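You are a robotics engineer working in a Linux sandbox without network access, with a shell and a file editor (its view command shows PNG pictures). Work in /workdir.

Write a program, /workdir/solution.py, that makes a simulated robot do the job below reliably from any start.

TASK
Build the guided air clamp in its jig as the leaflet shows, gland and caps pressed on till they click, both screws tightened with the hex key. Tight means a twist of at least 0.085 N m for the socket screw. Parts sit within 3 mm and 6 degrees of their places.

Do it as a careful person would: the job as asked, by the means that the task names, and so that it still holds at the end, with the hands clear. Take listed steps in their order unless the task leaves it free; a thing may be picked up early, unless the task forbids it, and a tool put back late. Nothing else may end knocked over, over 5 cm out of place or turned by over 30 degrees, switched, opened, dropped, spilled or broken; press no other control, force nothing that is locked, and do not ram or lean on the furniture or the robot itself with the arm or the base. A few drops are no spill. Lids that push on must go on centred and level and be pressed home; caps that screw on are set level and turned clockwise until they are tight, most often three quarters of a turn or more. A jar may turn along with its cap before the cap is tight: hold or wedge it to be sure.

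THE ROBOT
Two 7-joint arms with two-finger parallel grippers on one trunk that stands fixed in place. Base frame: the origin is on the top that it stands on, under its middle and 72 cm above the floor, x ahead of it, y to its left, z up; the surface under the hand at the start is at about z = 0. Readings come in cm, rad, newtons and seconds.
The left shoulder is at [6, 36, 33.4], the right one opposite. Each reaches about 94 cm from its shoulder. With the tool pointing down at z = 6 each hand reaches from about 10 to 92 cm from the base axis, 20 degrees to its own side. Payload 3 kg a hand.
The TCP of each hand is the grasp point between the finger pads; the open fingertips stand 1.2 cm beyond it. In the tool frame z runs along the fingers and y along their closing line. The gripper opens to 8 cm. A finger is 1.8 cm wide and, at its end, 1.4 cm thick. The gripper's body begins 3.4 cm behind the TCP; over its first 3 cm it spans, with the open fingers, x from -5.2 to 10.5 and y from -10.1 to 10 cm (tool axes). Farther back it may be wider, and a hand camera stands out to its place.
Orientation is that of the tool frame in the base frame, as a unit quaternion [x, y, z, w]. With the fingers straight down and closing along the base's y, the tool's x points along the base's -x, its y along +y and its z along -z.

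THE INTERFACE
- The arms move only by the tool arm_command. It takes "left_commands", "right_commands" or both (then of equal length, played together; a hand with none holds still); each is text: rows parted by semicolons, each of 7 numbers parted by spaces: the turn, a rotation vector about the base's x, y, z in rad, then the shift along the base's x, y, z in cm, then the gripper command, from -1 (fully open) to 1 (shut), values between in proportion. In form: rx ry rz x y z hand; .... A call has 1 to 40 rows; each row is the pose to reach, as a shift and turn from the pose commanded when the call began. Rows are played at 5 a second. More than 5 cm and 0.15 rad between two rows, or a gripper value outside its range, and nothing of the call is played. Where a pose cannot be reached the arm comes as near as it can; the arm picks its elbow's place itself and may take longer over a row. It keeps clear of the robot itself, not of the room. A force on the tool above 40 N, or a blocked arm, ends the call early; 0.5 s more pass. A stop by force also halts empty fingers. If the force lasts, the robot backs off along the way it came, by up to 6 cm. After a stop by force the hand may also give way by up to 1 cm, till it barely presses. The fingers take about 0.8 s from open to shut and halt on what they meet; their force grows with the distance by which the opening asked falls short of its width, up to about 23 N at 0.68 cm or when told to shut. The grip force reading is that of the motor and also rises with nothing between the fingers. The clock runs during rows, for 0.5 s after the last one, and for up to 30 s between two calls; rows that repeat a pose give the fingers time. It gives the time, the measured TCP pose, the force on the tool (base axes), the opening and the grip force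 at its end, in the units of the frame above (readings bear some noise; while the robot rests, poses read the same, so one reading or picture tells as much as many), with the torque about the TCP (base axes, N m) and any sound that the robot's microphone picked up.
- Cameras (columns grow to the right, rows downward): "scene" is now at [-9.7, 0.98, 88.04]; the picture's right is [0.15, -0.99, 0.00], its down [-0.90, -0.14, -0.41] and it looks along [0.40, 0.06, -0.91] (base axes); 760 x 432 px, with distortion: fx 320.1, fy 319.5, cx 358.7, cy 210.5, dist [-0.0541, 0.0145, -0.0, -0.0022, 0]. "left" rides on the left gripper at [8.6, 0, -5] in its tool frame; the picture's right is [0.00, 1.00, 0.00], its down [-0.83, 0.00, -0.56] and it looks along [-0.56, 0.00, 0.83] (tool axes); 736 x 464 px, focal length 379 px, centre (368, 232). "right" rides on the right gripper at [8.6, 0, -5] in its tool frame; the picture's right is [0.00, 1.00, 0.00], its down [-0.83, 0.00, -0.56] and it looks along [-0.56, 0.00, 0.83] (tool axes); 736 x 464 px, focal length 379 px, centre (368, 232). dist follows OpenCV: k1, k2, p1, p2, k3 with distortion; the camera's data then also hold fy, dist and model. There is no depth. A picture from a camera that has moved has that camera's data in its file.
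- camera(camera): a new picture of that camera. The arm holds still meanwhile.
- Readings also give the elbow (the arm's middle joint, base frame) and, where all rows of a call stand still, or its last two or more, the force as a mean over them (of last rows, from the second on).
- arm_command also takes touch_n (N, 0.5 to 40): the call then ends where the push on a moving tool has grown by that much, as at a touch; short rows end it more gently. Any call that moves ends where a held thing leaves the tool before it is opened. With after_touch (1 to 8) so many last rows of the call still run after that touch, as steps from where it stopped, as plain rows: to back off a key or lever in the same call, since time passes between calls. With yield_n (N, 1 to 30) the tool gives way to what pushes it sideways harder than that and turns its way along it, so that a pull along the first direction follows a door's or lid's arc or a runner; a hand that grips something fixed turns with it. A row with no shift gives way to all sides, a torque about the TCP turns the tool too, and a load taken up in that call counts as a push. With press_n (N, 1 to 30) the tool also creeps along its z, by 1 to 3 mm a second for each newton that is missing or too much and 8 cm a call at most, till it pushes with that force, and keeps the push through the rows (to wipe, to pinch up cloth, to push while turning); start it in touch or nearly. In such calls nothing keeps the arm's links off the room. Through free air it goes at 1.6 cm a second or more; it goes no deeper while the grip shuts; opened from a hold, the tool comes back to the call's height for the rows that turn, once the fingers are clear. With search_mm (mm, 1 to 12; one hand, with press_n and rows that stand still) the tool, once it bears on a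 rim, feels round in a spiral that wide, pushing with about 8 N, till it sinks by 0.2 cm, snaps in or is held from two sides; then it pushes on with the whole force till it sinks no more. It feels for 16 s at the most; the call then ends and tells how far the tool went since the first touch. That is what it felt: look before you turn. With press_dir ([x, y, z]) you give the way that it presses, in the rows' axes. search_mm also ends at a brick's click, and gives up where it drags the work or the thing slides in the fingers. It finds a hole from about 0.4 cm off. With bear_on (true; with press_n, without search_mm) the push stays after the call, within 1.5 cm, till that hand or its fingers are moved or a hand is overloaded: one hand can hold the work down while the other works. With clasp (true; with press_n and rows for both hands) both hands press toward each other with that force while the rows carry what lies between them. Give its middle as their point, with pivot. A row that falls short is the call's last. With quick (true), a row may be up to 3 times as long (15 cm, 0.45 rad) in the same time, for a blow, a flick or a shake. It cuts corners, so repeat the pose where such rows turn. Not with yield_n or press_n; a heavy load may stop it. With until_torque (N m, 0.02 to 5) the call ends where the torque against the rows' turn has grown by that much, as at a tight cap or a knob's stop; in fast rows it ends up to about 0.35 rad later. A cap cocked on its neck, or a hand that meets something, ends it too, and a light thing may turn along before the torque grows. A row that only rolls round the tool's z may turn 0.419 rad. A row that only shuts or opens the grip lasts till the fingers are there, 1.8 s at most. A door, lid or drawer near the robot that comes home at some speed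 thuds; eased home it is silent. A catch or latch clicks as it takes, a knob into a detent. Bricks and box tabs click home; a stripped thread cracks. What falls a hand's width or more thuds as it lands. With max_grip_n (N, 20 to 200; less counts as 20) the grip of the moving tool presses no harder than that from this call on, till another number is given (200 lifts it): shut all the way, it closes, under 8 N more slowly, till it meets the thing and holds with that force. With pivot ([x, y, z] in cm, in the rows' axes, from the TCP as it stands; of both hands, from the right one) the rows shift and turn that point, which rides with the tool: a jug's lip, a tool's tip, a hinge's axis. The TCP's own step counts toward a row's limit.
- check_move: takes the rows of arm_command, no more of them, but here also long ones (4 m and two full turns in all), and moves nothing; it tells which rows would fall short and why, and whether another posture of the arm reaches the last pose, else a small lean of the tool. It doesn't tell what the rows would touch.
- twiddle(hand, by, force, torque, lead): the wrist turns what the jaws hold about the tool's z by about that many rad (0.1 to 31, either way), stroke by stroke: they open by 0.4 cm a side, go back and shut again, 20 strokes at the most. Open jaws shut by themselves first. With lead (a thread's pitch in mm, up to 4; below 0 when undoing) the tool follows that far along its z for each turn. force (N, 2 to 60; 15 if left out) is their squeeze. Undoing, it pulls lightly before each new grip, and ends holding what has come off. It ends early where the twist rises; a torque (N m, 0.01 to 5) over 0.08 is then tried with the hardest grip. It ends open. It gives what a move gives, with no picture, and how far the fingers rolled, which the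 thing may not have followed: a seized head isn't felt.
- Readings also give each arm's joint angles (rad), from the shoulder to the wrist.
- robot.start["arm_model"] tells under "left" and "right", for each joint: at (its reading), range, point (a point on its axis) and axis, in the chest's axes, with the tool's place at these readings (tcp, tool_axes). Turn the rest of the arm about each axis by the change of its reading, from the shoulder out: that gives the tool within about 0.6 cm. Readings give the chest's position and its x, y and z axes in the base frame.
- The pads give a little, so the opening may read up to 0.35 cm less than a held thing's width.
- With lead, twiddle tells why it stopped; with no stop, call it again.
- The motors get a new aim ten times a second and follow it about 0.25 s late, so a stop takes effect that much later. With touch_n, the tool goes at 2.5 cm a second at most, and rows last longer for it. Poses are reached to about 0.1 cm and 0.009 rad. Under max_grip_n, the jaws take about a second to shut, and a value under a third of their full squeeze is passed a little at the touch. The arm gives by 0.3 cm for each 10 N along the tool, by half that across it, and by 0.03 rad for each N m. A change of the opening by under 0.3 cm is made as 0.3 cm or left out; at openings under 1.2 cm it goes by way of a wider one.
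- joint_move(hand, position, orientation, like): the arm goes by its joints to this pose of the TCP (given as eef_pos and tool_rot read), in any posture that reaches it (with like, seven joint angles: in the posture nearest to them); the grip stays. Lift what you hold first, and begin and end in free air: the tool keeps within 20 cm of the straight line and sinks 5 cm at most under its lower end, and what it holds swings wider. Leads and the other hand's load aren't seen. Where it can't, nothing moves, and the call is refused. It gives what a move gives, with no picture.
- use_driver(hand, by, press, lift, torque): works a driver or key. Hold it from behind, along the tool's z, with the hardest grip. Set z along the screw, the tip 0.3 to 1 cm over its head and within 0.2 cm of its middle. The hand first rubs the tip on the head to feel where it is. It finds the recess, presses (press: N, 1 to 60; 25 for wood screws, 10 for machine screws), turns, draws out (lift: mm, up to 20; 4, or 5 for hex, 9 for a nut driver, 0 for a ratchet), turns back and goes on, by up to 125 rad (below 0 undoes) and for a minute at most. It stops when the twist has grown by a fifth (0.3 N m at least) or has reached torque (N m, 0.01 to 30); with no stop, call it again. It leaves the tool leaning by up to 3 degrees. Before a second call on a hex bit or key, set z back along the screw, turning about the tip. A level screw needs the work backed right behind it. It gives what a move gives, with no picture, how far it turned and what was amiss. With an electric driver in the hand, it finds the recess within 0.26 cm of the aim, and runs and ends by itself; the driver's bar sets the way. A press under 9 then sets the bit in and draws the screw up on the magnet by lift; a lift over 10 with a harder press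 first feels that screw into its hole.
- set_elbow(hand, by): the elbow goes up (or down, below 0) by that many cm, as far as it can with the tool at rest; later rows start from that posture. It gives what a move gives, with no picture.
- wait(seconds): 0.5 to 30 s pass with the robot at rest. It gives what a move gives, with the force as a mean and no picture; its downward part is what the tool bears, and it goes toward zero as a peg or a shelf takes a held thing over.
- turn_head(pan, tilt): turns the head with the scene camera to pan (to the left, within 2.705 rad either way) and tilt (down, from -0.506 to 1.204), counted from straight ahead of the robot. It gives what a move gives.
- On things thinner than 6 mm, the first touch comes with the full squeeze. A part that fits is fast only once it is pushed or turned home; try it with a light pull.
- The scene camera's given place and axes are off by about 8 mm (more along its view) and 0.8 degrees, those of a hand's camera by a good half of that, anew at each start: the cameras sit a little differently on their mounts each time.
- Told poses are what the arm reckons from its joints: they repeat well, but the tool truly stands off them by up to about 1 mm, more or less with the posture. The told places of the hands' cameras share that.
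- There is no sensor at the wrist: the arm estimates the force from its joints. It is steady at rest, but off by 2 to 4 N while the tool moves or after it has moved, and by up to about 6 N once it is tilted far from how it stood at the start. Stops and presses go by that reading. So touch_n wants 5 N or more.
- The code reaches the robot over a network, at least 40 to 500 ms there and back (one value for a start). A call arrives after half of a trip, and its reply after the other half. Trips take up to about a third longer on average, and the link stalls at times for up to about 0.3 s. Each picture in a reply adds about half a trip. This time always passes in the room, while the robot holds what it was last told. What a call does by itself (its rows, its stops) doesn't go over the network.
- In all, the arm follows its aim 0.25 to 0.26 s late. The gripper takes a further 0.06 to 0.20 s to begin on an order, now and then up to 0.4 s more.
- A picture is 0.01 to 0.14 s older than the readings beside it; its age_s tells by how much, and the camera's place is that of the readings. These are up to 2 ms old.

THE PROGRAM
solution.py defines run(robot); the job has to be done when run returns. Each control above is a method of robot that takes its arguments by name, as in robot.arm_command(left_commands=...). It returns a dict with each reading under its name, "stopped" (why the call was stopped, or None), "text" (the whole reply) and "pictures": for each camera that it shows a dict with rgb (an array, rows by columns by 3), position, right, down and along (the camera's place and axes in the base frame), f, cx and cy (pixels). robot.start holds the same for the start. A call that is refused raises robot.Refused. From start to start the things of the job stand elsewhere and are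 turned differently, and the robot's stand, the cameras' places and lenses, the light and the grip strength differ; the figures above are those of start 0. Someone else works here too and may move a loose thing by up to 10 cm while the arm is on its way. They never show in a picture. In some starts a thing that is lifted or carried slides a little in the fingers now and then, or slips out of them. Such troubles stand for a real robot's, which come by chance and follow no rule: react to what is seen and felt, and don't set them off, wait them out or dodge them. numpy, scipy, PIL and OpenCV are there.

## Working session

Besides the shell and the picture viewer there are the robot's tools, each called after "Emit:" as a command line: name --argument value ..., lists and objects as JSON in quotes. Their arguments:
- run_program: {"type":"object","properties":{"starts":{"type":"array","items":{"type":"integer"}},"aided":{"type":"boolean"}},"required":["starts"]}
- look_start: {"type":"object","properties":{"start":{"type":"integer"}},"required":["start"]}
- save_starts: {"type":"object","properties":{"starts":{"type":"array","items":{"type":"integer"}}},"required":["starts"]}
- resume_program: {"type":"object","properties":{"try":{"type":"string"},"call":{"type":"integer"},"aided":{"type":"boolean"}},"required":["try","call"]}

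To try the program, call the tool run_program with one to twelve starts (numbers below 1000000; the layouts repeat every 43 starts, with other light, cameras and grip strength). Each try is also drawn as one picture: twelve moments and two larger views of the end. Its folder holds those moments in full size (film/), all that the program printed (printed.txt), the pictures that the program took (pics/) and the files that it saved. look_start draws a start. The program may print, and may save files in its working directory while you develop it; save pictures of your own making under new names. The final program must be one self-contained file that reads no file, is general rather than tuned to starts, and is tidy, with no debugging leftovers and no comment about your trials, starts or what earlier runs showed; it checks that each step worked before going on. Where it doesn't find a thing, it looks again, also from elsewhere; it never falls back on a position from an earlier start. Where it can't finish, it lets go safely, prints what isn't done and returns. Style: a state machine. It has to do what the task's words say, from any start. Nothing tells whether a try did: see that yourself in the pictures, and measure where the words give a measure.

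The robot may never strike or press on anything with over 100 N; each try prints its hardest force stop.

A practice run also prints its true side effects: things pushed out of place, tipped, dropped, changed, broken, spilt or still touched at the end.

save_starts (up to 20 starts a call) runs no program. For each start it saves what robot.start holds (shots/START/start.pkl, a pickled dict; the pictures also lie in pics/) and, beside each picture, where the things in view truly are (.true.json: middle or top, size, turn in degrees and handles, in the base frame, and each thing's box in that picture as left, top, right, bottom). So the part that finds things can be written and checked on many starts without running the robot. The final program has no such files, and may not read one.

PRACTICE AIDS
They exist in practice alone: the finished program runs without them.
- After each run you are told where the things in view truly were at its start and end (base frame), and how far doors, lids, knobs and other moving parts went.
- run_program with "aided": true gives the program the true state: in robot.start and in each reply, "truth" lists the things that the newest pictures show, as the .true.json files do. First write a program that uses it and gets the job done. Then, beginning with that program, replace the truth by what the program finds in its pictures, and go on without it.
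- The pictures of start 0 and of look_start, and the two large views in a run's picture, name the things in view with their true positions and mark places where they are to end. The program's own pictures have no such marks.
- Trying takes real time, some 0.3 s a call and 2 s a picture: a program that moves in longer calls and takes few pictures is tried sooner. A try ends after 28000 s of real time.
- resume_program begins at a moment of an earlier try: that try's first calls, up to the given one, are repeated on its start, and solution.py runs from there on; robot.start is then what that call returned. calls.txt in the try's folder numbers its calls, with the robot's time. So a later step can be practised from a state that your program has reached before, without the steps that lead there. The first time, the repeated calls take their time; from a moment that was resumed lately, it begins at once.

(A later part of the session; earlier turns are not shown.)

```bash
cd /workdir && wc src/*.py && cat src/k_job.py
```

```text
    66    181   1508 src/a_geom.py
   121    835   5820 src/b_shape.py
   125    764   6337 src/c_view.py
    60    612   4055 src/d_parts.py
    64    431   3508 src/e_kin.py
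    98    556   4401 src/f_room.py
   271   2027  15460 src/g_plan.py
   116    578   5277 src/h_arm.py
   218   1441  11737 src/i_find.py
   287   1840  15295 src/j_room.py
   557   2851  25052 src/k_job.py
   100    371   5880 src/x_dev.py
   145    552   8579 src/x_exp.py
    40    114   2257 src/x_test_arm.py
  2268  13153 115166 total


# ----------------------------------------------------------------- the job

class Step:
    """A part, the place in the body's frame where it is let go, and the length of its way in."""

    def __init__(self, kind, seat, lead, clicks=False, falls=0.0):
        self.kind, self.seat, self.lead, self.clicks, self.falls = kind, upright(*seat), lead, clicks, falls
        self.name = "fit the " + kind
        self.tries = 0


class Tightening:
    """A screw to tighten, at its place in the body's frame."""

    def __init__(self, x):
        self.kind, self.name, self.tries = "key", "tighten a screw", 0
        self.head = upright(x, -2, 5.85)


def leaflet_steps():
    stow = Step("key", (0, 0, SOCKET), 4.6)
    stow.name = "put the key back"
    return ([Step("body", (0, 0, 0), 1.2), Step("piston", (0, 1.3, 0.8), 5.2), Step("ring", (0, 1.3, 5.8), 5.4, falls=3.7),
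             Step("gland", (0, 1.3, 5.1), 6.2, clicks=True)]
            + [Step("bush", (x, 1.3, 4.4), 1.6) for x in (3, -3)]
            + [Step("rod", (x, 1.3, 0.8), 6.1) for x in (3, -3)]
            + [Step("plate", (0, 1.3, 9), 2.2)]
            + [Step("cap", (x, 1.3, 10.2), 1.0, clicks=True) for x in (0, 3, -3)]
            + [Step("seal", (0, -2, 2.1), 0.9), Step("block", (0, -2, 2.8), 0.4)]
            + [Step("screw", (x, -2, 3.3), 1.3, falls=1.25) for x in (3, -3)]
            + [Tightening(x) for x in (3, -3)] + [stow])


BODY_IN_JIG = upright(0, -0.3, 0.8)
TIGHT_TIP = 5.25  # the key's tip is below this height on the body once a screw is down
TIGHT_TWIST = 0.25  # N m; well over what is asked, as the reading is noisy
STROKE = 5 * np.pi / 3
DABS = [(ahead, side) for sides in ((0,), (0.18, -0.18)) for ahead in (0, 0.2, -0.2, 0.4, -0.4) for side in sides]
MAX_TRIES = 10


class Job:
    """The state machine: each state does its piece of work and returns the next state."""

    def __init__(self, robot):
        self.robot, self.room = robot, Room(robot)
        self.steps = leaflet_steps()
        self.lost = []  # kinds to look for, each with its last known place
        self.plan = None
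        self.misses = 0
        self.home = False  # whether the part in hand has been felt to go all the way in

    @property
    def step(self):
        return self.steps[0]

    @property
    def arm(self):
        return self.room.active

    @property
    def wanted(self):
        return [thing for thing in self.room.all(self.step.kind) if not thing.fitted]

    @property
    def base(self):
        """The thing that the step's part goes into, and the frame of its seat."""
        if self.step.kind == "key" and isinstance(self.step, Step):
            holder = self.room.all("key holder")[0]
            return holder, holder.pose
        jig = self.room.all("jig")[0]
        return jig if self.step.kind == "body" else self.room.all("body")[0], jig.pose @ BODY_IN_JIG

    def run(self, state):
        while state:
            try:
                state = state()
            except Dropped:
                state = self.note_drop
            except (Trouble, self.robot.Refused) as trouble:
                print("Trouble: %s." % trouble)
                self.step.tries += 1
                state = None if state == self.give_up else self.back_off if self.step.tries < MAX_TRIES else self.give_up

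    # Taking stock

    def survey(self):
        room = self.room
        for arm in room.arms:
            arm.move(raised(arm.pose, max(0, 38 - arm.pose[2, 3])))
        for height in (42, 50):
            views = room.overview(height)
            room.table = table_outline(views)
            leaflet = room.add("leaflet", find_leaflet(views, room.things, room.table)[1])
            matches = room.finder("jig", views).search()
            if matches and matches[0][0] > 0.5:
                break
            room.things.remove(leaflet)
        else:
            return self.give_up
        jig = room.add("jig", upright(*matches[0][1][:2, 3], 0, wrap(yaw_of(matches[0][1]) + np.pi / 2, np.pi) - np.pi / 2))
        for arm in room.arms[::-1]:
            close = room.views_of_jig(arm, jig)
            arm.mount, pose, share = calibrate(close, jig.pose)
            jig.pose = pose if share > 0.6 else jig.pose
            views += close
            for view in views:
                if view.side == arm.side:
                    view.pose = view.told @ arm.mount
        leaflet.pose = room.finder("leaflet", views[:8], leaflet).climb(leaflet.pose, 0.5, (0, 1, 5))[1]
        for kind in room.take_stock(views):
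            if not room.seek(kind, jig.middle, views, 12):
                self.lost.append((kind, jig.middle))
        for rack in room.all("rod rack"):
            for x in (-3, 3):
                room.add("rod", rack.pose @ upright(x, 0, SOCKET))
        return self.choose

    def lose(self, things):
        for thing in things:
            self.room.things.remove(thing)
            self.lost.append((thing.kind, thing.middle))
        return self.search

    def search(self):
        """Looks for what has been moved or has fallen."""
        self.lost = [(kind, near) for kind, near in self.lost if not self.room.seek(kind, near)]
        return self.choose

    def note_drop(self):
        arm, plan = self.arm, self.plan
        thing, arm.held = arm.held, None
        print("The %s slipped out of the fingers." % thing.kind)
        thing.pose = upright(*arm.load[:2, 3])
        if plan.seated and isinstance(self.step, Step) and np.hypot(*(arm.load - plan.place.part)[:2, 3]) < 2:
            self.let_go(-self.base[1][:3, 1])
            return self.check_seat
        self.lose([thing])
        return self.back_off

    def back_off(self):
        """Takes the hand up out of the way."""
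        arm = self.arm
        if not arm.held and arm.width < 1:
            arm.grip(min(8, arm.opening + 0.8))
        height = HOVER - arm.load[2, 3] if arm.held else 22 - arm.pose[2, 3]
        if height > 1:
            arm.rise(height)
        return self.put_back if arm.held else self.search

    # Fetching a part

    def choose(self):
        if not self.steps:
            return self.finish
        self.step.tries += 1
        if not self.wanted or self.step.tries > MAX_TRIES:
            return self.give_up
        if isinstance(self.step, Tightening) and not self.wanted[0].standing:
            self.steps.insert(0, leaflet_steps()[-1])
        return self.plan_move

    def plan_move(self):
        step = self.step
        seat = self.base[1] @ (raised(step.head, 0.6) if isinstance(step, Tightening) else step.seat)
        self.plan = Planner(self.room).toward(self.wanted, seat)
        return self.approach if self.plan else self.give_up

    def approach(self):
        """Goes over the part; a cramped place for it is first tried with the empty hand."""
        room, arm, thing = self.room, self.plan.arm, self.plan.thing
        arm.width = self.plan.grip.opening
        for stance in [self.plan.place] * bool(self.plan.place.cramped) + [self.plan.pick]:
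            if not room.travel(arm, stance.hover, stance.above) or not arm.reaches(stance.tool):
                arm.shunned.append(stance.tool)
                return self.plan_move
        near = [other for other in room.things if other.kind in SITES and not other.fitted
                and np.linalg.norm(other.middle - thing.middle) < 18]
        moved = room.gone(arm.look(), near)
        return self.lose(moved) if moved else self.grasp

    def sight(self, thing):
        """Fits the thing in a new picture; tells whether it is there."""
        view = self.room.screen(self.arm.look(), thing)
        fits = [fit_edges([view], thing.kind, thing.pose)]
        if fits[0][1] < 0.7:
            fits.append(fit_edges([view], thing.kind, thing.pose, (24, 16, 12, 8, 6, 4, 3, 2, 1.5), 0.6))
        pose, share = max(fits, key=lambda fit: fit[1])
        if share > 0.45:
            thing.pose = pose
        return share > 0.45

    def grasp(self):
        arm, grip, thing = self.arm, self.plan.grip, self.plan.thing
        thing.pose = self.plan.pick.part
        tips = carried(self.plan.pick.tool[None], grip.fingers)[0, :, 2].min()
        top = apply(thing.pose, np.vstack(thing.shape.corners))[:, 2].max()
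        if not arm.move(raised(self.plan.pick.tool, max(2.0, top - tips + 1))) or not self.sight(thing):
            self.lose([thing])
            return self.back_off
        if grip.width > 7:
            self.straddle(thing, grip)
        else:
            tool = thing.pose @ grip.tool
            arm.move(raised(tool, 0.8), touch_n=8) and arm.feel(tool, 8, 0.2)
            if np.linalg.norm(arm.pose[:3, 3] - tool[:3, 3]) > 0.3:
                arm.shunned.append(tool)
                self.lose([thing])
                return self.back_off
        arm.grip(0)
        if not grip.width - 0.4 < arm.opening < (grip.opening - 0.1 if grip.spare else grip.width + 0.2):
            self.lose([thing])
            return self.back_off
        arm.held, arm.in_hand = thing, inverse(arm.pose) @ thing.pose
        arm.in_hand[1, 3] = inverse(grip.tool)[1, 3]
        self.misses, self.home = 0, False
        return self.lift

    def straddle(self, thing, grip):
        """Gets the open fingers round a part as long as they are wide: one tip goes down first and nudges it along."""
        arm = self.arm

        def leaning(angle, slide, height):
            tip = np.array([4 * side, 0, 0.08])
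            rotation = turn([0, angle * side, 0])
            return thing.pose @ frame(tip - rotation @ tip + (slide * side, 0, height), rotation) @ grip.tool

        for side in (1, -1) * 3:
            for _ in range(6):
                if arm.opening < 7.995:
                    arm.grip(7)
                    arm.grip(8)
            arm.move(leaning(0.055, 0.25, 0.9))
            arm.play([leaning(0.055, 0.25, 0.6)] + [leaning(0.055, 0.25 - 0.1 * k, 0.33) for k in (0, 0, 1, 2, 3, 4)]
                     + [leaning(0.055 * (1 - k / 8), -0.15 - 0.006 * k, 0.33) for k in range(1, 9)]
                     + [leaning(0, -0.2, height) for height in (0.2, 0.1, 0, 0)], touch_n=25)
            if arm.pose[2, 3] - leaning(0, 0, 0)[2, 3] < 0.2:
                thing.pose = thing.pose @ frame((-0.2 * side, 0, 0))
                return
            arm.move(leaning(0, 0, 2.5))
            if not self.sight(thing):
                break
        self.lose([thing])
        raise Trouble("the fingers do not go round the %s" % thing.kind)

    def lift(self):
        arm = self.arm
        if not arm.rise(self.plan.pick.hover[2, 3] - arm.pose[2, 3]):
            raise Trouble("the %s does not come free" % arm.held.kind)
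        return self.carry

    def carry(self):
        arm, place = self.arm, self.plan.place
        if not self.room.travel(arm, place.hover, place.above) or not arm.reaches(place.tool):
            arm.shunned.append(place.tool)
            raise Trouble("the %s arm does not get there with the %s" % (arm.side, arm.held.kind))
        if not self.plan.seated:
            return self.set_down
        return self.aim_key if isinstance(self.step, Tightening) else self.insert

    # Putting a part down

    def put_back(self):
        """Takes the held part back to where it came from."""
        self.plan = Plan(self.arm.held, self.plan.pick, self.plan.pick, False)
        return self.carry

    def lower(self, part, lead, beyond=0.35):
        """Feels the held part down to a pose by a way in of that length; returns how high above it the part stays."""
        arm, deep = self.arm, lead > 1.8
        goal = arm.holding_at(part)
        if arm.move(raised(goal, lead + 0.3)) and (not deep or arm.feel(raised(goal, lead - 1.2))):
            arm.feel(raised(goal, -beyond), 6 + 2 * deep, 0.1 + 0.1 * deep)
        return arm.load[2, 3] - part[2, 3]

    def work_in(self, part, lead, slack):
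        """Lowers the held part into a hole, feeling round for it where it catches; tells whether it went in."""
        self.lower(part, lead)
        for _ in range(2):
            if self.arm.load[2, 3] - part[2, 3] > slack:
                self.arm.press(10, search_mm=3)
        return self.arm.load[2, 3] - part[2, 3] < slack

    def dab_in(self, part, lead):
        """A slim part swivels in the fingers if its tip is dragged, so its hole is sought by dabbing."""
        arm = self.arm
        across = unit(arm.pose[:3, 1] * (1, 1, 0))
        for ahead, side in DABS:
            aim = shifted(part, ahead * np.cross(UP, across) + side * across)
            if self.lower(aim, lead, 0) < lead - 0.35:
                arm.feel(arm.holding_at(aim), 10)
                return arm.load[2, 3] - part[2, 3] < 0.32 + self.step.falls
            arm.move(raised(arm.pose, part[2, 3] + lead + 0.3 - arm.load[2, 3]))
        return False

    def set_down(self):
        arm, thing, part = self.arm, self.arm.held, self.plan.place.part
        depth = floor_at(part[:3, 3], self.room.others(thing)) - part[2, 3]
        arm.move(arm.holding_at(raised(part, max(0.8, depth) + 1.7)))
        self.inspect(arm.look())
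        if depth > 1.5:
            self.work_in(part, depth, 0.6)
        else:
            self.lower(part, 0.8)
        thing.pose = shifted(arm.load, UP * (part[2, 3] - arm.load[2, 3]))
        self.let_go(-arm.pose[:3, 2] * (1, 1, 0))
        there = self.sight(thing)
        arm.rise(self.plan.place.hover[2, 3] - arm.pose[2, 3])
        return self.choose if there else self.lose([thing])

    def let_go(self, away):
        """Opens and goes up; fingers that cannot open wider than the part first slide off it sideways."""
        arm = self.arm
        arm.held = None
        arm.grip(self.plan.grip.opening)
        if self.plan.grip.width > 7:
            arm.feel(shifted(arm.pose, unit(away) * 2.6), 15, 0.15)
            arm.move(shifted(arm.pose, unit(away) * 1.4 + UP * 2))
        else:
            arm.rise(3)

    # Fitting a part

    def inspect(self, view):
        """Measures how the part sits in the fingers, where it may have slid or turned."""
        arm = self.arm
        arm.held.pose = arm.load
        self.room.screen(view, arm.held)
        down = view.tool[2, :3] * (-1, 0, -1)
        fits, expected = [], 0
        swivel = 0.008 if arm.held.kind == "rod" else 0.05  # the streaks on chrome feign a lean
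        for slide, pitch in ((0, 0), (0.3, 0), (0, 0.1), (0, -0.1), (0.65, 0), (0.3, 0.2), (0.3, -0.2)):
            start = frame(down * slide, turn([0, pitch, 0])) @ arm.in_hand
            values, share, count = align(
                lambda change: [(view, arm.held.shape, view.tool @ frame(change[:3], turn(change[3:])) @ start, view.pose)],
                [0.15, 0.03, 0.15, 0.005, swivel, 0.005], (8, 6, 4, 3, 2, 1.5, 1.5))
            expected = expected or max(count, 30)
            fits.append((share * min(1, count / expected) - 0.13 * bool(fits), frame(values[:3], turn(values[3:])) @ start))
            if share > 0.8:
                break
        share, pose = max(fits, key=lambda fit: fit[0])
        if share > 0.4:
            arm.in_hand = pose

    def measure_work(self, view):
        """The small move that takes the work from where it is thought to be to where the view shows it."""
        arm, (base, _) = self.arm, self.base
        fitted = [thing for thing in self.room.others(base) if thing.fitted and base.kind == "body"]
        shape, middle, fits = base.shape, UP * base.shape.height, []
        for thing in fitted:
            shape = shape.joined(thing.shape, apply(inverse(base.pose), thing.pose[:3, 3]))
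        if arm.held:
            arm.held.pose = arm.load
        self.room.screen(view, base, *fitted)
        for reaches in ((6, 4, 3, 2, 1.5, 1.5), (16, 12, 8, 6, 4, 3, 2, 1.5)):
            fits.append(align(lambda change: [(view, shape, nudge(base.pose, change, middle), view.pose)],
                              [0.15, 0.15, 0.08, 0.003, 0.003, 0.015], reaches))
            if fits[-1][1] > 0.65:
                break
        values, share, _ = max(fits, key=lambda fit: fit[1])
        return nudge(base.pose, values * (share > 0.4), middle) @ inverse(base.pose)

    def insert(self):
        arm, step, part = self.arm, self.step, self.plan.place.part
        beside_tower = step.kind in ("seal", "block")
        over = shifted(part, UP * 2.5 - 4 * self.base[1][:3, 1]) if beside_tower else raised(part, step.lead + 1.1)
        if not arm.move(arm.holding_at(over)):
            raise Trouble("something is in the way of the %s" % step.kind)
        view = arm.look()
        self.inspect(view)
        part = self.measure_work(view) @ part
        if step.kind in ROUNDS:
            part = spun(part, yaw_of(inverse(part) @ arm.load))
        if beside_tower:
            arm.move(arm.holding_at(raised(part, 2.5)))
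        arm.sounds.clear()
        slim = step.kind in ("screw", "rod")
        if self.dab_in(part, step.lead) if slim else self.work_in(part, step.lead, 0.6 if step.clicks else 0.32):
            return self.click if step.clicks else self.release
        self.misses += 1
        arm.rise(part[2, 3] + step.lead + 2.5 - arm.load[2, 3])
        if self.misses >= 3:
            raise Trouble("the %s does not go in" % step.kind)
        return self.insert

    def click(self):
        for force in (28, 30):
            self.arm.press(force)
            if "snap" in "".join(self.arm.sounds):
                return self.release
        return self.press_with_fingertips

    def press_with_fingertips(self):
        """Lets the part go and presses on its top: on a cap's middle, or on both sides of the piston rod."""
        arm, step, thing = self.arm, self.step, self.arm.held
        part = arm.load
        self.let_go(UP)
        arm.grip(1.3 if step.kind == "gland" else 0)
        tips = carried(arm.pose[None], self.plan.grip.fingers)[0]
        tips = tips[tips[:, 2] < tips[:, 2].min() + 0.1, :3].mean(0)
        arm.move(shifted(arm.pose, apply(part, UP * thing.shape.height) + UP * 0.5 - tips))
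        arm.press(30, 15)
        arm.rise(3)
        self.home = "snap" in "".join(arm.sounds)
        return self.check_seat

    def release(self):
        self.home = True
        self.let_go(-self.base[1][:3, 1])
        return self.check_seat

    def seen_in_seat(self, view, thing):
        """How high over its seat the view shows the part; None if it does not show it there."""
        if view is None:
            return None
        seat = self.measure_work(view) @ thing.pose
        if thing.kind == "ring":
            # It lies in the bore's shade, where only its redness tells it from the metal round it.
            inner, outer = (view.redness(apply(seat, circle(0, 0, diameter, 3.9)[0])) for diameter in (2.0, 3.3))
            return 0.0 if inner > outer + 0.17 else None
        self.room.screen(view, thing)
        fits = []
        for height in (0, 0.5):
            start = raised(seat, height)
            values, share, count = align(lambda change: [(view, thing.shape, shifted(start, change), view.pose)],
                                         [0.08, 0.08, 0.15], (6, 4, 3, 2, 1.5))
            fits.append((share * (count > 25) - 0.2 * height, height + values[2]))
        share, height = max(fits)
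        return height if share > 0.5 else None

    def check_seat(self):
        """Looks whether the part is in its seat, if need be a second time from above."""
        room, arm, step, thing = self.room, self.arm, self.step, self.plan.thing
        thing.pose = raised(self.plan.place.part, -step.falls)
        height = None if step.kind == "ring" else self.seen_in_seat(arm.look(), thing)
        arm.rise(self.plan.place.hover[2, 3] - arm.pose[2, 3])
        if height is None:
            aside = -self.base[1][:2, 1] * 6 * (step.kind != "ring")
            height = self.seen_in_seat(room.look_at(thing.middle, aside, 29), thing)
        if height is None:
            if not self.home:
                return self.lose([thing])
            room.things.remove(thing)
            if room.seek(thing.kind, thing.middle, looks=3):
                return self.choose
            room.things.append(thing)
        elif not self.home and (height > 0.3 or step.clicks):
            thing.pose = raised(thing.pose, height)
            return self.choose
        thing.fitted = step.kind != "key"
        self.steps.pop(0)
        return self.choose

    # Tightening

    def aim_key(self):
        """Measures key and work from in front of the tower, then brings the key's tip over the screw's head."""
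        arm, (_, body) = self.arm, self.base
        arm.move(arm.holding_at(upright(*apply(body @ self.step.head, (0, -7, 1.6)), yaw_of(arm.load))))
        facing = yaw_of(body) - np.pi / 2 - yaw_of(arm.pose)
        middle = arm.free_turn - STROKE / 2
        self.roll(middle + np.clip(wrap(facing - middle), -STROKE / 2, STROKE / 2))
        view = arm.look()
        self.inspect(view)
        # The camera hardly sees a lean of the key toward it, so after each miss the tip is sought elsewhere.
        arm.in_hand[0, 3] += (0, 0.2, -0.2, 0.4, -0.4)[self.misses % 5]
        body = self.measure_work(view) @ body
        self.floor, self.head, self.depths = body[2, 3], (body @ self.step.head)[:3, 3], []
        for height in (1.6, 0.6):
            arm.move(arm.holding_at(upright(*(self.head + UP * height), yaw_of(arm.load))))
        return self.stroke

    def roll(self, angle, pace=0.4, **options):
        """Turns the key about the upright line through its tip."""
        arm = self.arm
        for step in (pace, 0.145):
            shares = np.linspace(0, 1, int(np.ceil(abs(angle) / step)) + 1)[1:]
            poses = [nudge(arm.pose, np.r_[0, 0, 0, UP * angle * share], arm.in_hand[:3, 3]) for share in shares]
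            try:
                return arm.play(poses + poses[-1:] * (not options), **options) if poses else True
            except self.robot.Refused:
                continue
        raise Trouble("the wrist does not turn")

    def draw_out(self):
        """Eases the key within the socket's play and lifts it out."""
        arm = self.arm
        for ease in (0.14, -0.07, 0.14, -0.21):
            self.roll(ease, 0.07)
            if arm.feel(raised(arm.pose, self.head[2] + 0.55 - arm.load[2, 3]), 8, 0.25) \
                    or arm.load[2, 3] > self.head[2] + 0.3:
                return
        raise Trouble("the key sticks in the screw")

    def stroke(self):
        """Turns the wrist back, sets the key into the socket and turns it as far as the wrist or the screw goes."""
        arm = self.arm
        self.roll(arm.free_turn)
        idle, loaded, yaw = [arm.twist], -np.inf, yaw_of(arm.load)
        arm.move(arm.holding_at(upright(*self.head[:2], arm.load[2, 3], yaw)))
        idle.append(arm.twist)
        arm.feel(arm.holding_at(upright(*self.head[:2], self.head[2] - 1.4, yaw)), 5, 0.2)
        free = self.roll(-STROKE, 0.22, press_n=6, until_torque=0.4)
        self.depths.append(arm.load[2, 3] - self.floor)
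        for _ in range(8 if not free and self.depths[-1] < TIGHT_TIP else 0):
            if loaded - np.mean(idle) < TIGHT_TWIST + 0.1:
                self.roll(-0.03)
                loaded = arm.twist
        self.draw_out()
        if loaded - np.mean(idle + [arm.twist]) > TIGHT_TWIST:
            screw = min(self.room.all("screw"), key=lambda thing: np.linalg.norm(thing.middle - self.head))
            screw.pose = raised(screw.pose, -0.65)
            self.steps.pop(0)
            return self.next_with_key
        if len(self.depths) > 3 and min(self.depths[-3:]) > min(self.depths[:-3]) - 0.04 \
                or len(self.depths) > 1 and min(self.depths) > 5.7:
            self.misses += 1
            if self.misses > 5:
                raise Trouble("the key does not drive the screw")
            arm.rise(1.5)
            return self.aim_key
        return self.stroke

    def next_with_key(self):
        arm, pick = self.arm, self.plan.pick
        self.misses = 0
        if isinstance(self.step, Tightening):
            arm.rise(1.5)
            return self.aim_key
        arm.rise(HOVER - arm.load[2, 3])
        self.plan = Plan(arm.held, pick, pick, True)
        return self.carry

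    # Ending

    def finish(self):
        print("The clamp is built, both screws are tight and the key is back in its holder.")

    def give_up(self):
        """Sets down what the hand holds, where it came from if the arm gets there, and lifts the hand."""
        arm = self.arm
        print("Not done: %s." % ", ".join(step.name for step in self.steps))
        if arm.held:
            pick = self.plan.pick
            arm.rise(max(0, HOVER - arm.load[2, 3]))
            self.room.travel(arm, pick.hover, pick.above)
            arm.feel(raised(arm.pose, -arm.load[2, 3] - 1), 6, 0.6)
            arm.held = None
            arm.grip(min(8, arm.opening + 1))
        arm.rise(max(0, 26 - arm.pose[2, 3]))


def run(robot):
    job = Job(robot)
    job.run(job.survey)
```

```bash
cd /workdir && cat src/d_parts.py src/g_plan.py
```

```text
# ------------------------------------------------------------------- parts
# Sizes are in cm. A part's frame has its origin under its middle and x along its length.

CAMERA = frame((8.62, 0, -5.01), turn(turn_vector([[0, -0.8269, -0.5624], [1, 0, 0], [0, -0.5624, 0.8269]])))


def holes(places, y, diameter, z):
    return [circle(x, y, diameter, z) for x in places]


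def rack(length, width, height, places, bore):
    feet = [box(side * (length / 2 + 1), 0, 2, 2.36, 0, 0.4) for side in (-1, 1)]
    return Shape([box(0, 0, length, width, 0, height)] + feet, holes(places, 0, bore, height))


SHAPES = {
    "jig": Shape([disc(i * 5.91, j * 4, 0.97, 1.97, 2.35) for i in (-1, 1) for j in (-1, 1)],
                 rectangle(0, 0, 13.93, 10.33, 1.97) + rectangle(0, -0.3, 9.01, 6.79, 1.97),
                 [box(i * 5.75, 0, 2.45, 10.35, 0, 1.97) for i in (-1, 1)]
                 + [box(0, 4.14, 13.95, 2.07, 0, 1.97), box(0, -4.44, 13.95, 1.47, 0, 1.97), box(0, 0, 13.95, 10.35, 0, 0.8)]),
    "body": Shape([box(0, 1.3, 8.8, 4, 0, 6), box(0, -2, 8.8, 2.6, 0, 2.1)]
                  + [disc(x, -2, 0.57, 2.1, 2.95) for x in (-1.2, 1.2)],
                  holes([0], 1.3, 2.48, 6) + holes([-3, 3], 1.3, 1.58, 6) + holes([-3, 3], -2, 0.68, 2.1)),
    "piston": Shape([disc(0, 0, 2.42, 0, 1.3), disc(0, 0, 1, 1.3, 8.2), disc(0, 0, 0.68, 8.2, 10.4)]),
    "ring": Shape([disc(0, 0, 2.3, 0, 0.95)], holes([0], 0, 1.1, 0.95)),
    "gland": Shape([disc(0, 0, 3.3, 0.9, 1.8), disc(0, 0, 2.4, 0, 0.9)], holes([0], 0, 1.16, 1.8)),
    "bush": Shape([disc(0, 0, 2.13, 1.6, 2.5), disc(0, 0, 1.48, 0, 1.6)], holes([0], 0, 1.2, 2.5)),
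    "rod": Shape([disc(0, 0, 1, 0, 8.2), disc(0, 0, 0.68, 8.2, 10.4)]),
    "plate": Shape([box(0, 0, 8.8, 3, 0, 1.2)], holes([-3, 0, 3], 0, 0.82, 1.2)),
    "cap": Shape([disc(0, 0, 1.8, 0, 1.27)], holes([0], 0, 1.44, 1.5) + holes([0], 0, 0.75, 0),
                 [disc(0, 0, 1.4, 1.27, 1.5)]),
    "seal": Shape([box(0, 0, 7.97, 2.36, 0, 0.66)], holes([-3, -1.2, 1.2, 3], 0, 0.7, 0.66)),
    "block": Shape([box(0, 0, 8, 2.4, 0, 1.8)] + [disc(x, 0, 1.25, 1.8, 3) for x in (-1.1, 1.1)],
                   holes([-3, 3], 0, 0.7, 1.8)),
    "screw": Shape([disc(0, 0, 1, 3.2, 3.8), disc(0, 0, 0.58, 0, 3.2)]),
    "key": Shape([box(0, 0, 6.11, 1.71, 12.35, 14.05), disc(0, 0, 0.55, 0, 10.55)], holes([0], 0, 1, 10.55),
                 [disc(0, 0, 1, 10.55, 12.35)],
                 [solid_corners(box(0, 0, 6.11, 1.71, 12.35, 14.05)),
                  np.vstack([circle(0, 0, 1.55, 12.35)[0], circle(0, 0, 1, 10.55)[0]]),
                  solid_corners(disc(0, 0, 0.55, 0, 10.55))], rounding=0.5),
    "rod rack": rack(9.58, 3.18, 2.98, [-3, 3], 1.2),
    "bush rack": rack(8.38, 3.18, 2.3, [-2.6, 2.6], 1.69),
    "screw rack": rack(7.18, 2.78, 2.18, [-2.2, 2.2], 0.6),
    "key holder": rack(3.58, 3.18, 4.98, [0], 0.6),
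    "leaflet": Shape([], [], [box(0, 0, 42.5, 19.7 - 19 * step / 20, 0, 26.6 * (step + 1) / 20) for step in range(20)],
                     [np.vstack([solid_corners(box(0, 0, 42, 19.2, 0, 0)), solid_corners(box(0, 0, 42, 1, 0, 26.5))])]),
    "mast": Shape([], [], [disc(0, 0, 12, 0, 6), box(1, 0, 14.4, 9, 0, 12), box(-5, 0, 13, 8, 0, 90)],
                  [solid_corners(solid) for solid in (disc(0, 0, 11, 0, 6), box(0, 0, 13.4, 7, 4, 12), box(-5, 0, 13, 8, 0, 90))]),
    "arm base": Shape([], [], [disc(0, 0, 20.4, 0, 45), box(-6.5, 0, 14, 19.5, 0, 2.5)],
                      [solid_corners(solid) for solid in (disc(0, 0, 14.6, 0, 40), box(-6.5, 0, 14, 19.5, 0, 2))]),
}
SOCKET = 0.4  # height of the holes' floors in the racks
ROUNDS = ("piston", "ring", "gland", "bush", "rod", "cap", "screw")

# How a part can come to rest: its roll about its own x, in degrees. The steadiest way to lie comes last.
ROLLS = {"body": (0, 180, -90, 90), "piston": (0, 95.5), "ring": (0, 90), "gland": (0, 180, 63, 90),
         "bush": (0, 180, 90, 78.5), "rod": (0, 90), "plate": (0, 90), "cap": (0, 180, 90), "seal": (0,),
         "block": (0, 180, 90), "screw": (0, 180, 86.3), "key": (87,)}


class Site:
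    """Two opposite faces to hold a part by: their distance, the heights and the length that they span,
    and the fingertips' height on the standing part. Lengthwise faces lie across the part's x."""

    def __init__(self, width, foot, top, tip, length=0.0, y=0.0, lengthwise=False, shifts=(0, -0.4, 0.4),
                 tilts=range(-20, 61, 10), spare=False, cost=0.0):
        self.width, self.foot, self.top, self.tip, self.length, self.y = width, foot, top, tip, length, y
        self.lengthwise, self.shifts, self.tilts, self.spare, self.cost = lengthwise, shifts, tilts, spare, cost
        along = np.linspace(-length / 2, length / 2, 1 + int(length / 0.3))
        self.points = np.array([((0, y + u, z) if lengthwise else (u, y, z)) for u in along
                                for z in np.arange(foot + 0.025, top, 0.05)])


SITES = {
    "body": [Site(4, 3.2, 6, 3.7, 8.8, y=1.3, shifts=(0, -1.2, 1.2))],
    "piston": [Site(1, 1.3, 8.2, 6.4), Site(2.42, 0, 1.3, 0.15, spare=True)],
    "ring": [Site(2.3, 0, 0.95, 0.28)],
    "gland": [Site(3.3, 0.9, 1.8, 1.02), Site(2.4, 0, 0.9, 0.1, spare=True)],
    "bush": [Site(2.13, 1.6, 2.5, 1.72), Site(1.48, 0, 1.6, 0.1, spare=True)],
    "rod": [Site(1, 0, 8.2, 6.5)],
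    "plate": [Site(3, 0, 1.2, 0.15, 8.8, shifts=(0, -1.5, 1.5))],
    "cap": [Site(1.8, 0, 1.27, 0.18)],
    "seal": [Site(7.97, 0, 0.66, 0.08, 2.36, lengthwise=True, shifts=(0.25,), tilts=range(20, 46, 5)),
             Site(2.36, 0, 0.66, 0.1, 7.97, spare=True)],
    "block": [Site(3.45, 1.8, 3, 1.92, lengthwise=True), Site(2.4, 0, 1.8, 0.4, 8, spare=True)],
    "screw": [Site(1, 3.2, 3.8, 2.75)],
    "key": [Site(1.92, 12.3, 14.05, 12.25, 6.3, shifts=(0,), tilts=(0,)),
            Site(6.32, 12.3, 14.05, 12.25, 1.9, lengthwise=True, shifts=(0,), tilts=(0,), cost=4),
            Site(0.55, 6.5, 10.4, 7.4, lengthwise=True, shifts=(), cost=4)],
}
FOLDS = {"body": 1, "plate": 2, "seal": 2, "block": 2, "key": 2}
ROBOT = ("mast", "arm base")
ROUND = 24
HOVER = 18.0


class Grip:
    """The tool's pose in a part's frame."""

    def __init__(self, site, tool, cost, opening, spare):
        self.width, self.tool, self.cost, self.spare = site.width, tool, cost, spare
        self.opening = min(8.0, opening)
        self.fingers = cover(finger_solids(self.opening), 0.5, 0.05)


def spun(pose, angle):
    return pose @ upright(0, 0, 0, angle)


def grips_on(thing, floor, spare=False):
    """Grips with a level closing line on the part as it lies. Spare ones are only good for moving it: they may be
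    far from its middle or askew. Fingers that are no wider than the part do not come off it on the bare table."""
    pose, grips = thing.pose, []
    for site in SITES[thing.kind]:
        closing = pose[:3, 0 if site.lengthwise else 1]
        if abs(closing[2]) > 0.3 or (site.width > 7 if spare else site.spare):
            continue
        spots, tilts, tips = [(shift, 0) for shift in site.shifts], site.tilts, [pose[2, 3] + site.tip]
        middle = apply(pose, (0, site.y, max((site.foot + site.top) / 2, site.tip + 0.6 * (site.top > 8))))
        if spare or not thing.standing:
            spots, tilts = [(0.35 * k, 0) for k in range(-3, 4)], range(-50, 71, 10 - 5 * spare)
            tips.append(tips[0] + 0.25)
        if spare and site.length > 3:
            spots = [(shift, 0) for shift in np.linspace(-1, 1, 9) * (site.length / 2 - 0.1)]
            spots += [(0, skew) for skew in (-0.8, -0.45, 0.45, 0.8) if site.top < 2]
        if not thing.standing:
            tips = {max(floor + 0.1, middle[2] - depth) for depth in (0.9, 0.5, 0.1)[:2 + spare]}
        bearing = np.arctan2(-closing[0], closing[1])
        yaws = (bearing, bearing + np.pi)[:1 + (thing.kind == "body" or not thing.plumb)]
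        for yaw, tilt, (shift, skew), tip in itertools.product(yaws, np.radians(tilts), spots, tips):
            height = tip + 1.2 * np.cos(tilt) + 0.9 * abs(np.sin(tilt))
            tool = frame((middle[0] + shift * np.cos(yaw), middle[1] + shift * np.sin(yaw), height),
                         tool_axes(yaw + skew, tilt))
            span = site.width / np.cos(skew) + 3 * abs(np.tan(skew))
            points = apply(inverse(tool) @ pose, site.points)
            points = points[(np.abs(points[:, 0]) < 0.88) & (np.abs(points[:, 2] - 0.28) < 0.92)]
            held = np.linalg.norm(np.ptp(points, axis=0)) + 0.05 if len(points) else 0
            shut = carried(tool[None], cover(finger_solids(span + 0.3), 0.5, 0.05))
            if held > (0.33 if spare else 0.42) and clearance(shut, [thing])[0] > 0:
                cost = site.cost + 1.2 * abs(shift) + 10 * abs(skew) + abs(tilt - 0.4)
                cost += 3 * max(0, 0.7 - held) + 2 * (tip - min(tips))
                grips += [Grip(site, inverse(pose) @ tool, cost + extra, span + play, spare)
                          for play, extra in ((0.9, 0), (0.45, 1))[:1 + spare]]
    return grips


class Stance:
    """One way for an arm to have a part, at a given pose of the part, in a grip."""

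    def __init__(self, arm, grip, part, above, cost, cramped):
        self.arm, self.grip, self.part, self.above, self.cost, self.cramped = arm, grip, part, above, cost, cramped
        self.tool = part @ grip.tool
        self.hover = hover_over(self.tool, grip)


def hover_over(tool, grip):
    """The tool raised till the hand and the part are clear of everything but the leaflet."""
    return raised(tool, max(6.0, HOVER + max(2.5, grip.tool[2, 3]) - tool[2, 3]))


def stances(arms, kind, parts, grips, others):
    """All ways, sorted by cost, to reach straight down to a part at one of the poses.

    The robot keeps clear of itself, so a way that may come too near it only costs more."""
    free, parts = [], np.array(parts)
    body = [thing for thing in others if thing.kind in ROBOT]
    things = [thing for thing in others if thing.kind not in ROBOT]
    for grip in grips:
        tools = parts @ grip.tool
        over_table = (apply(tools[0], HAND[:, :3])[:, 2] - HAND[:, 3]).min() + 0.2 * grip.spare
        if tools[0, 2, 2] > -0.3 or over_table < 0 or apply(tools[0], grip.fingers[:, :3])[:, 2].min() < 0.03:
            continue
        hand, fingers = carried(tools, HAND), carried(tools, grip.fingers)
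        gaps = np.minimum(clearance(hand, things), min(over_table, clearance(hand[:1], [Thing(kind, parts[0])])[0]))
        gaps[clearance(fingers, things, 0.1) <= 0] = 0
        good = gaps > 0
        if good.any():
            gaps = np.minimum(gaps[good], clearance(fingers[good] + (0, 0, 0.5, 0), things))
            nears = 3 * np.minimum(clearance(hand[good], body), clearance(fingers[good], body) + 0.5)
            free += [(grip, part, gap, near) for part, gap, near in zip(parts[good], gaps, nears) if near > -3]
    found = []
    for arm in arms if free else ():
        tools = np.array([part @ grip.tool for grip, part, _, _ in free])
        joints, margins = arm.chain.solve(tools)
        good = [i for i in np.flatnonzero(margins > 0.03) if not arm.shuns(tools[i])]
        if not good:
            continue
        midway, middle = arm.chain.solve([raised(tools[i], 8) for i in good], joints[good], 12)
        above, upper = arm.chain.solve([hover_over(tools[i], free[i][0]) for i in good], midway, 12)
        margins = np.min([margins[good], middle, upper], 0)
        links, raised_links = link_balls(arm.chain, joints[good]), link_balls(arm.chain, above)
        shoulder = np.linalg.norm(raised_links[..., :3] - arm.chain.base * (1, -1, 1), axis=2) - raised_links[..., 3]
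        own = np.min([clearance(links[:, :6], body, 3.0), clearance(links, body[:1], 3.0), shoulder.min(1) - 11.5], 0)
        blind = clearance(carried(tools[good], SIGHT), things) < 0
        for i, posture, margin, space, near, hid in zip(good, above, margins, clearance(links, things, 3.0), own, blind):
            grip, part, gap, near = *free[i][:3], min(near, free[i][3])
            if margin >= 0 and gap > 0 and space > 0 and near > -3:
                cost = 3 * max(0, 1 - gap / 0.6) ** 2 + 3 * max(0, 1 - margin / 0.5) ** 2
                cost += (1 - space / 3) ** 2 + 2 * (1 - near / 3) ** 2 + 1.5 * hid
                cramped = margin < 0.08 or near < 0
                found.append(Stance(arm, grip, part, posture, cost + 4 * cramped, cramped))
    return sorted(found, key=lambda stance: stance.cost)


class Plan:
    """A pick and a place with the same arm and grip; seated tells a place in the work from one on the table."""

    def __init__(self, thing, pick, place, seated):
        self.thing, self.pick, self.place, self.seated = thing, pick, place, seated
        self.arm, self.grip = pick.arm, pick.grip
        self.cramped = pick.cramped or place.cramped
        self.cost = pick.cost + place.cost + pick.grip.cost + 0.15 * np.abs(pick.above - place.above).max()


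def ways_to_put(kind, sideways):
    """Poses of a part put down over the origin, standing or on its side, on the table or let go just above it."""
    poses = [frame(UP * height) for height in (0, 0.35, 0.7) if kind != "key"]
    for roll in (roll for roll in ROLLS[kind][::-1] if sideways and 0 < roll < 180):
        rest = resting(kind, roll)
        rest = shifted(rest, Thing(kind, rest).middle * (-1, -1, 0))
        poses += [raised(spun(rest, angle + np.pi / 2 * (kind in ROUNDS)), height)
                  for height in (0, 0.7) for angle in (0, np.pi)]
    return poses


class Planner:
    def __init__(self, room):
        self.arms, self.things, self.table, self.others = room.arms, room.things, room.table, room.others

    def picks(self, thing, spare=False):
        others = self.others(thing)
        if thing.kind in ROUNDS and not thing.standing:
            thing.pose = spun(thing.pose, np.arctan2(thing.pose[2, 1], thing.pose[2, 0]))
        floor = 0 if thing.standing else floor_at(thing.middle, others)
        folds = FOLDS.get(thing.kind, ROUND if thing.standing else 8) if thing.plumb else 1
        parts = [spun(thing.pose, 2 * np.pi * k / folds) for k in range(folds)]
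        return stances(self.arms, thing.kind, parts, grips_on(thing, floor, spare), others)

    def pair(self, thing, picks, parts, seated):
        """The cheapest plan from one of the picks to one of the part's poses."""
        groups = {}
        grips = list({pick.grip: None for pick in sorted(picks, key=lambda pick: pick.cost + pick.grip.cost)})
        for first in range(0, len(grips), 30):
            arms = [arm for arm in self.arms if any(pick.arm is arm for pick in picks)]
            for place in stances(arms, thing.kind, parts, grips[first:first + 30], self.others(thing)):
                groups.setdefault((place.arm, place.grip), []).append(place)
            plans = [Plan(thing, pick, place, seated) for pick in picks
                     for place in groups.get((pick.arm, pick.grip), [])[:8]]
            if plans:
                return min(plans, key=lambda plan: plan.cost)
        return None

    def direct(self, thing, seat):
        folds = FOLDS.get(thing.kind, ROUND)
        return self.pair(thing, self.picks(thing), [spun(seat, 2 * np.pi * k / folds) for k in range(folds)], True)

    def free_spots(self, thing, size, arm):
        """A few places on the table with room all round, well apart, the near ones first."""
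        spots = np.array([(x, y, 0.0) for x in range(16, 60, 2) for y in range(-70, 71, 2)])
        outline = self.table[:, :2].astype(np.float32)
        spots = spots[[cv2.pointPolygonTest(outline, tuple(spot[:2]), True) > 9 for spot in spots]]
        others = self.others(thing)
        low = clearance(np.c_[spots, np.full(len(spots), size)][:, None], others, 4)
        high = clearance(np.c_[spots + UP * 12, np.full(len(spots), 5)][:, None], others, 7)
        reach = np.linalg.norm(spots[:, :2] - arm.chain.base[:2], axis=1)
        costs = 0.03 * np.linalg.norm(spots - thing.pose[:3, 3], axis=1) + 0.08 * np.maximum(np.abs(reach - 40) - 10, 0)
        chosen = []
        for i in np.argsort(costs - low - 0.5 * high):
            if len(chosen) < 3 and low[i] > 1 and all(np.linalg.norm(spots[i] - other) > 10 for other in chosen):
                chosen.append(spots[i])
        return chosen

    @staticmethod
    def supposing(thing, pose, question):
        """The answer to a question if the thing were at a pose."""
        true, thing.pose = thing.pose, pose
        answer = question()
        thing.pose = true
        return answer

    def aside(self, thing, useful=lambda plan: True, sideways=True):
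        """A plan that puts the part on a free spot, in a way that proves useful with the part there."""
        picks = self.picks(thing, spare=True)
        for rest, arm in itertools.product(ways_to_put(thing.kind, sideways), {pick.arm: None for pick in picks}):
            lying = rest[2, 2] < 0.9
            for x, y, _ in self.free_spots(thing, max(thing.shape.radius, lying * thing.shape.height / 2), arm):
                parts = [upright(x, y, 0, yaw) @ rest for yaw in np.arange(12) * np.pi / 6]
                for _ in range(4 if lying or thing.kind not in ROUNDS else 1):
                    plan = self.pair(thing, [pick for pick in picks if pick.arm is arm], parts, False)
                    if not plan:
                        break
                    if self.supposing(thing, plan.place.part, lambda: useful(plan)):
                        return plan
                    parts = [part for part in parts if np.abs(part - plan.place.part)[:3, :3].max() > 0.6]
                    if not parts:
                        break
        return None

    def way(self, wanted, seat):
        """A plan that seats one of the wanted parts or, where that is safer, first puts it down elsewhere."""
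        def leads_on(plan):
            onward = plan.cost < limit and self.direct(plan.thing, seat)
            if onward:
                return plan.cost + onward.cost < limit
            return not (best or plan.thing.standing) and self.aside(plan.thing, sideways=False)

        best = min(filter(None, (self.direct(thing, seat) for thing in wanted)), key=lambda plan: plan.cost, default=None)
        limit = best.cost - 1 if best else np.inf
        for thing in wanted if not best or best.cramped else ():
            if thing.kind != "key" or not thing.standing:
                plan = self.aside(thing, leads_on, sideways=not (best or thing.standing and thing.kind not in ROUNDS))
                if plan:
                    return plan
        return best

    def toward(self, wanted, seat):
        """The next plan on the way to seating one of the wanted parts; it may move a part that is in the way."""
        loose = [thing for thing in self.others(*wanted) if thing.kind in SITES and not thing.fitted]
        space = carried(seat[None], cover(wanted[0].shape.solids, 0.8, 0.3))
        for thing in loose:
            if clearance(space, [thing])[0] < 0:
                return self.aside(thing)
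        plan = self.way(wanted, seat)
        for other in loose:
            near = min(np.hypot(*(other.middle - pose[:3, 3])[:2]) for pose in [seat] + [thing.pose for thing in wanted])
            if not plan and near < 15 and other.kind not in ("rod", "key") \
                    and self.supposing(other, frame((0, 0, -50)), lambda: self.way(wanted, seat)):
                plan = self.aside(other, lambda _: self.way(wanted, seat), sideways=False)
        return plan
```

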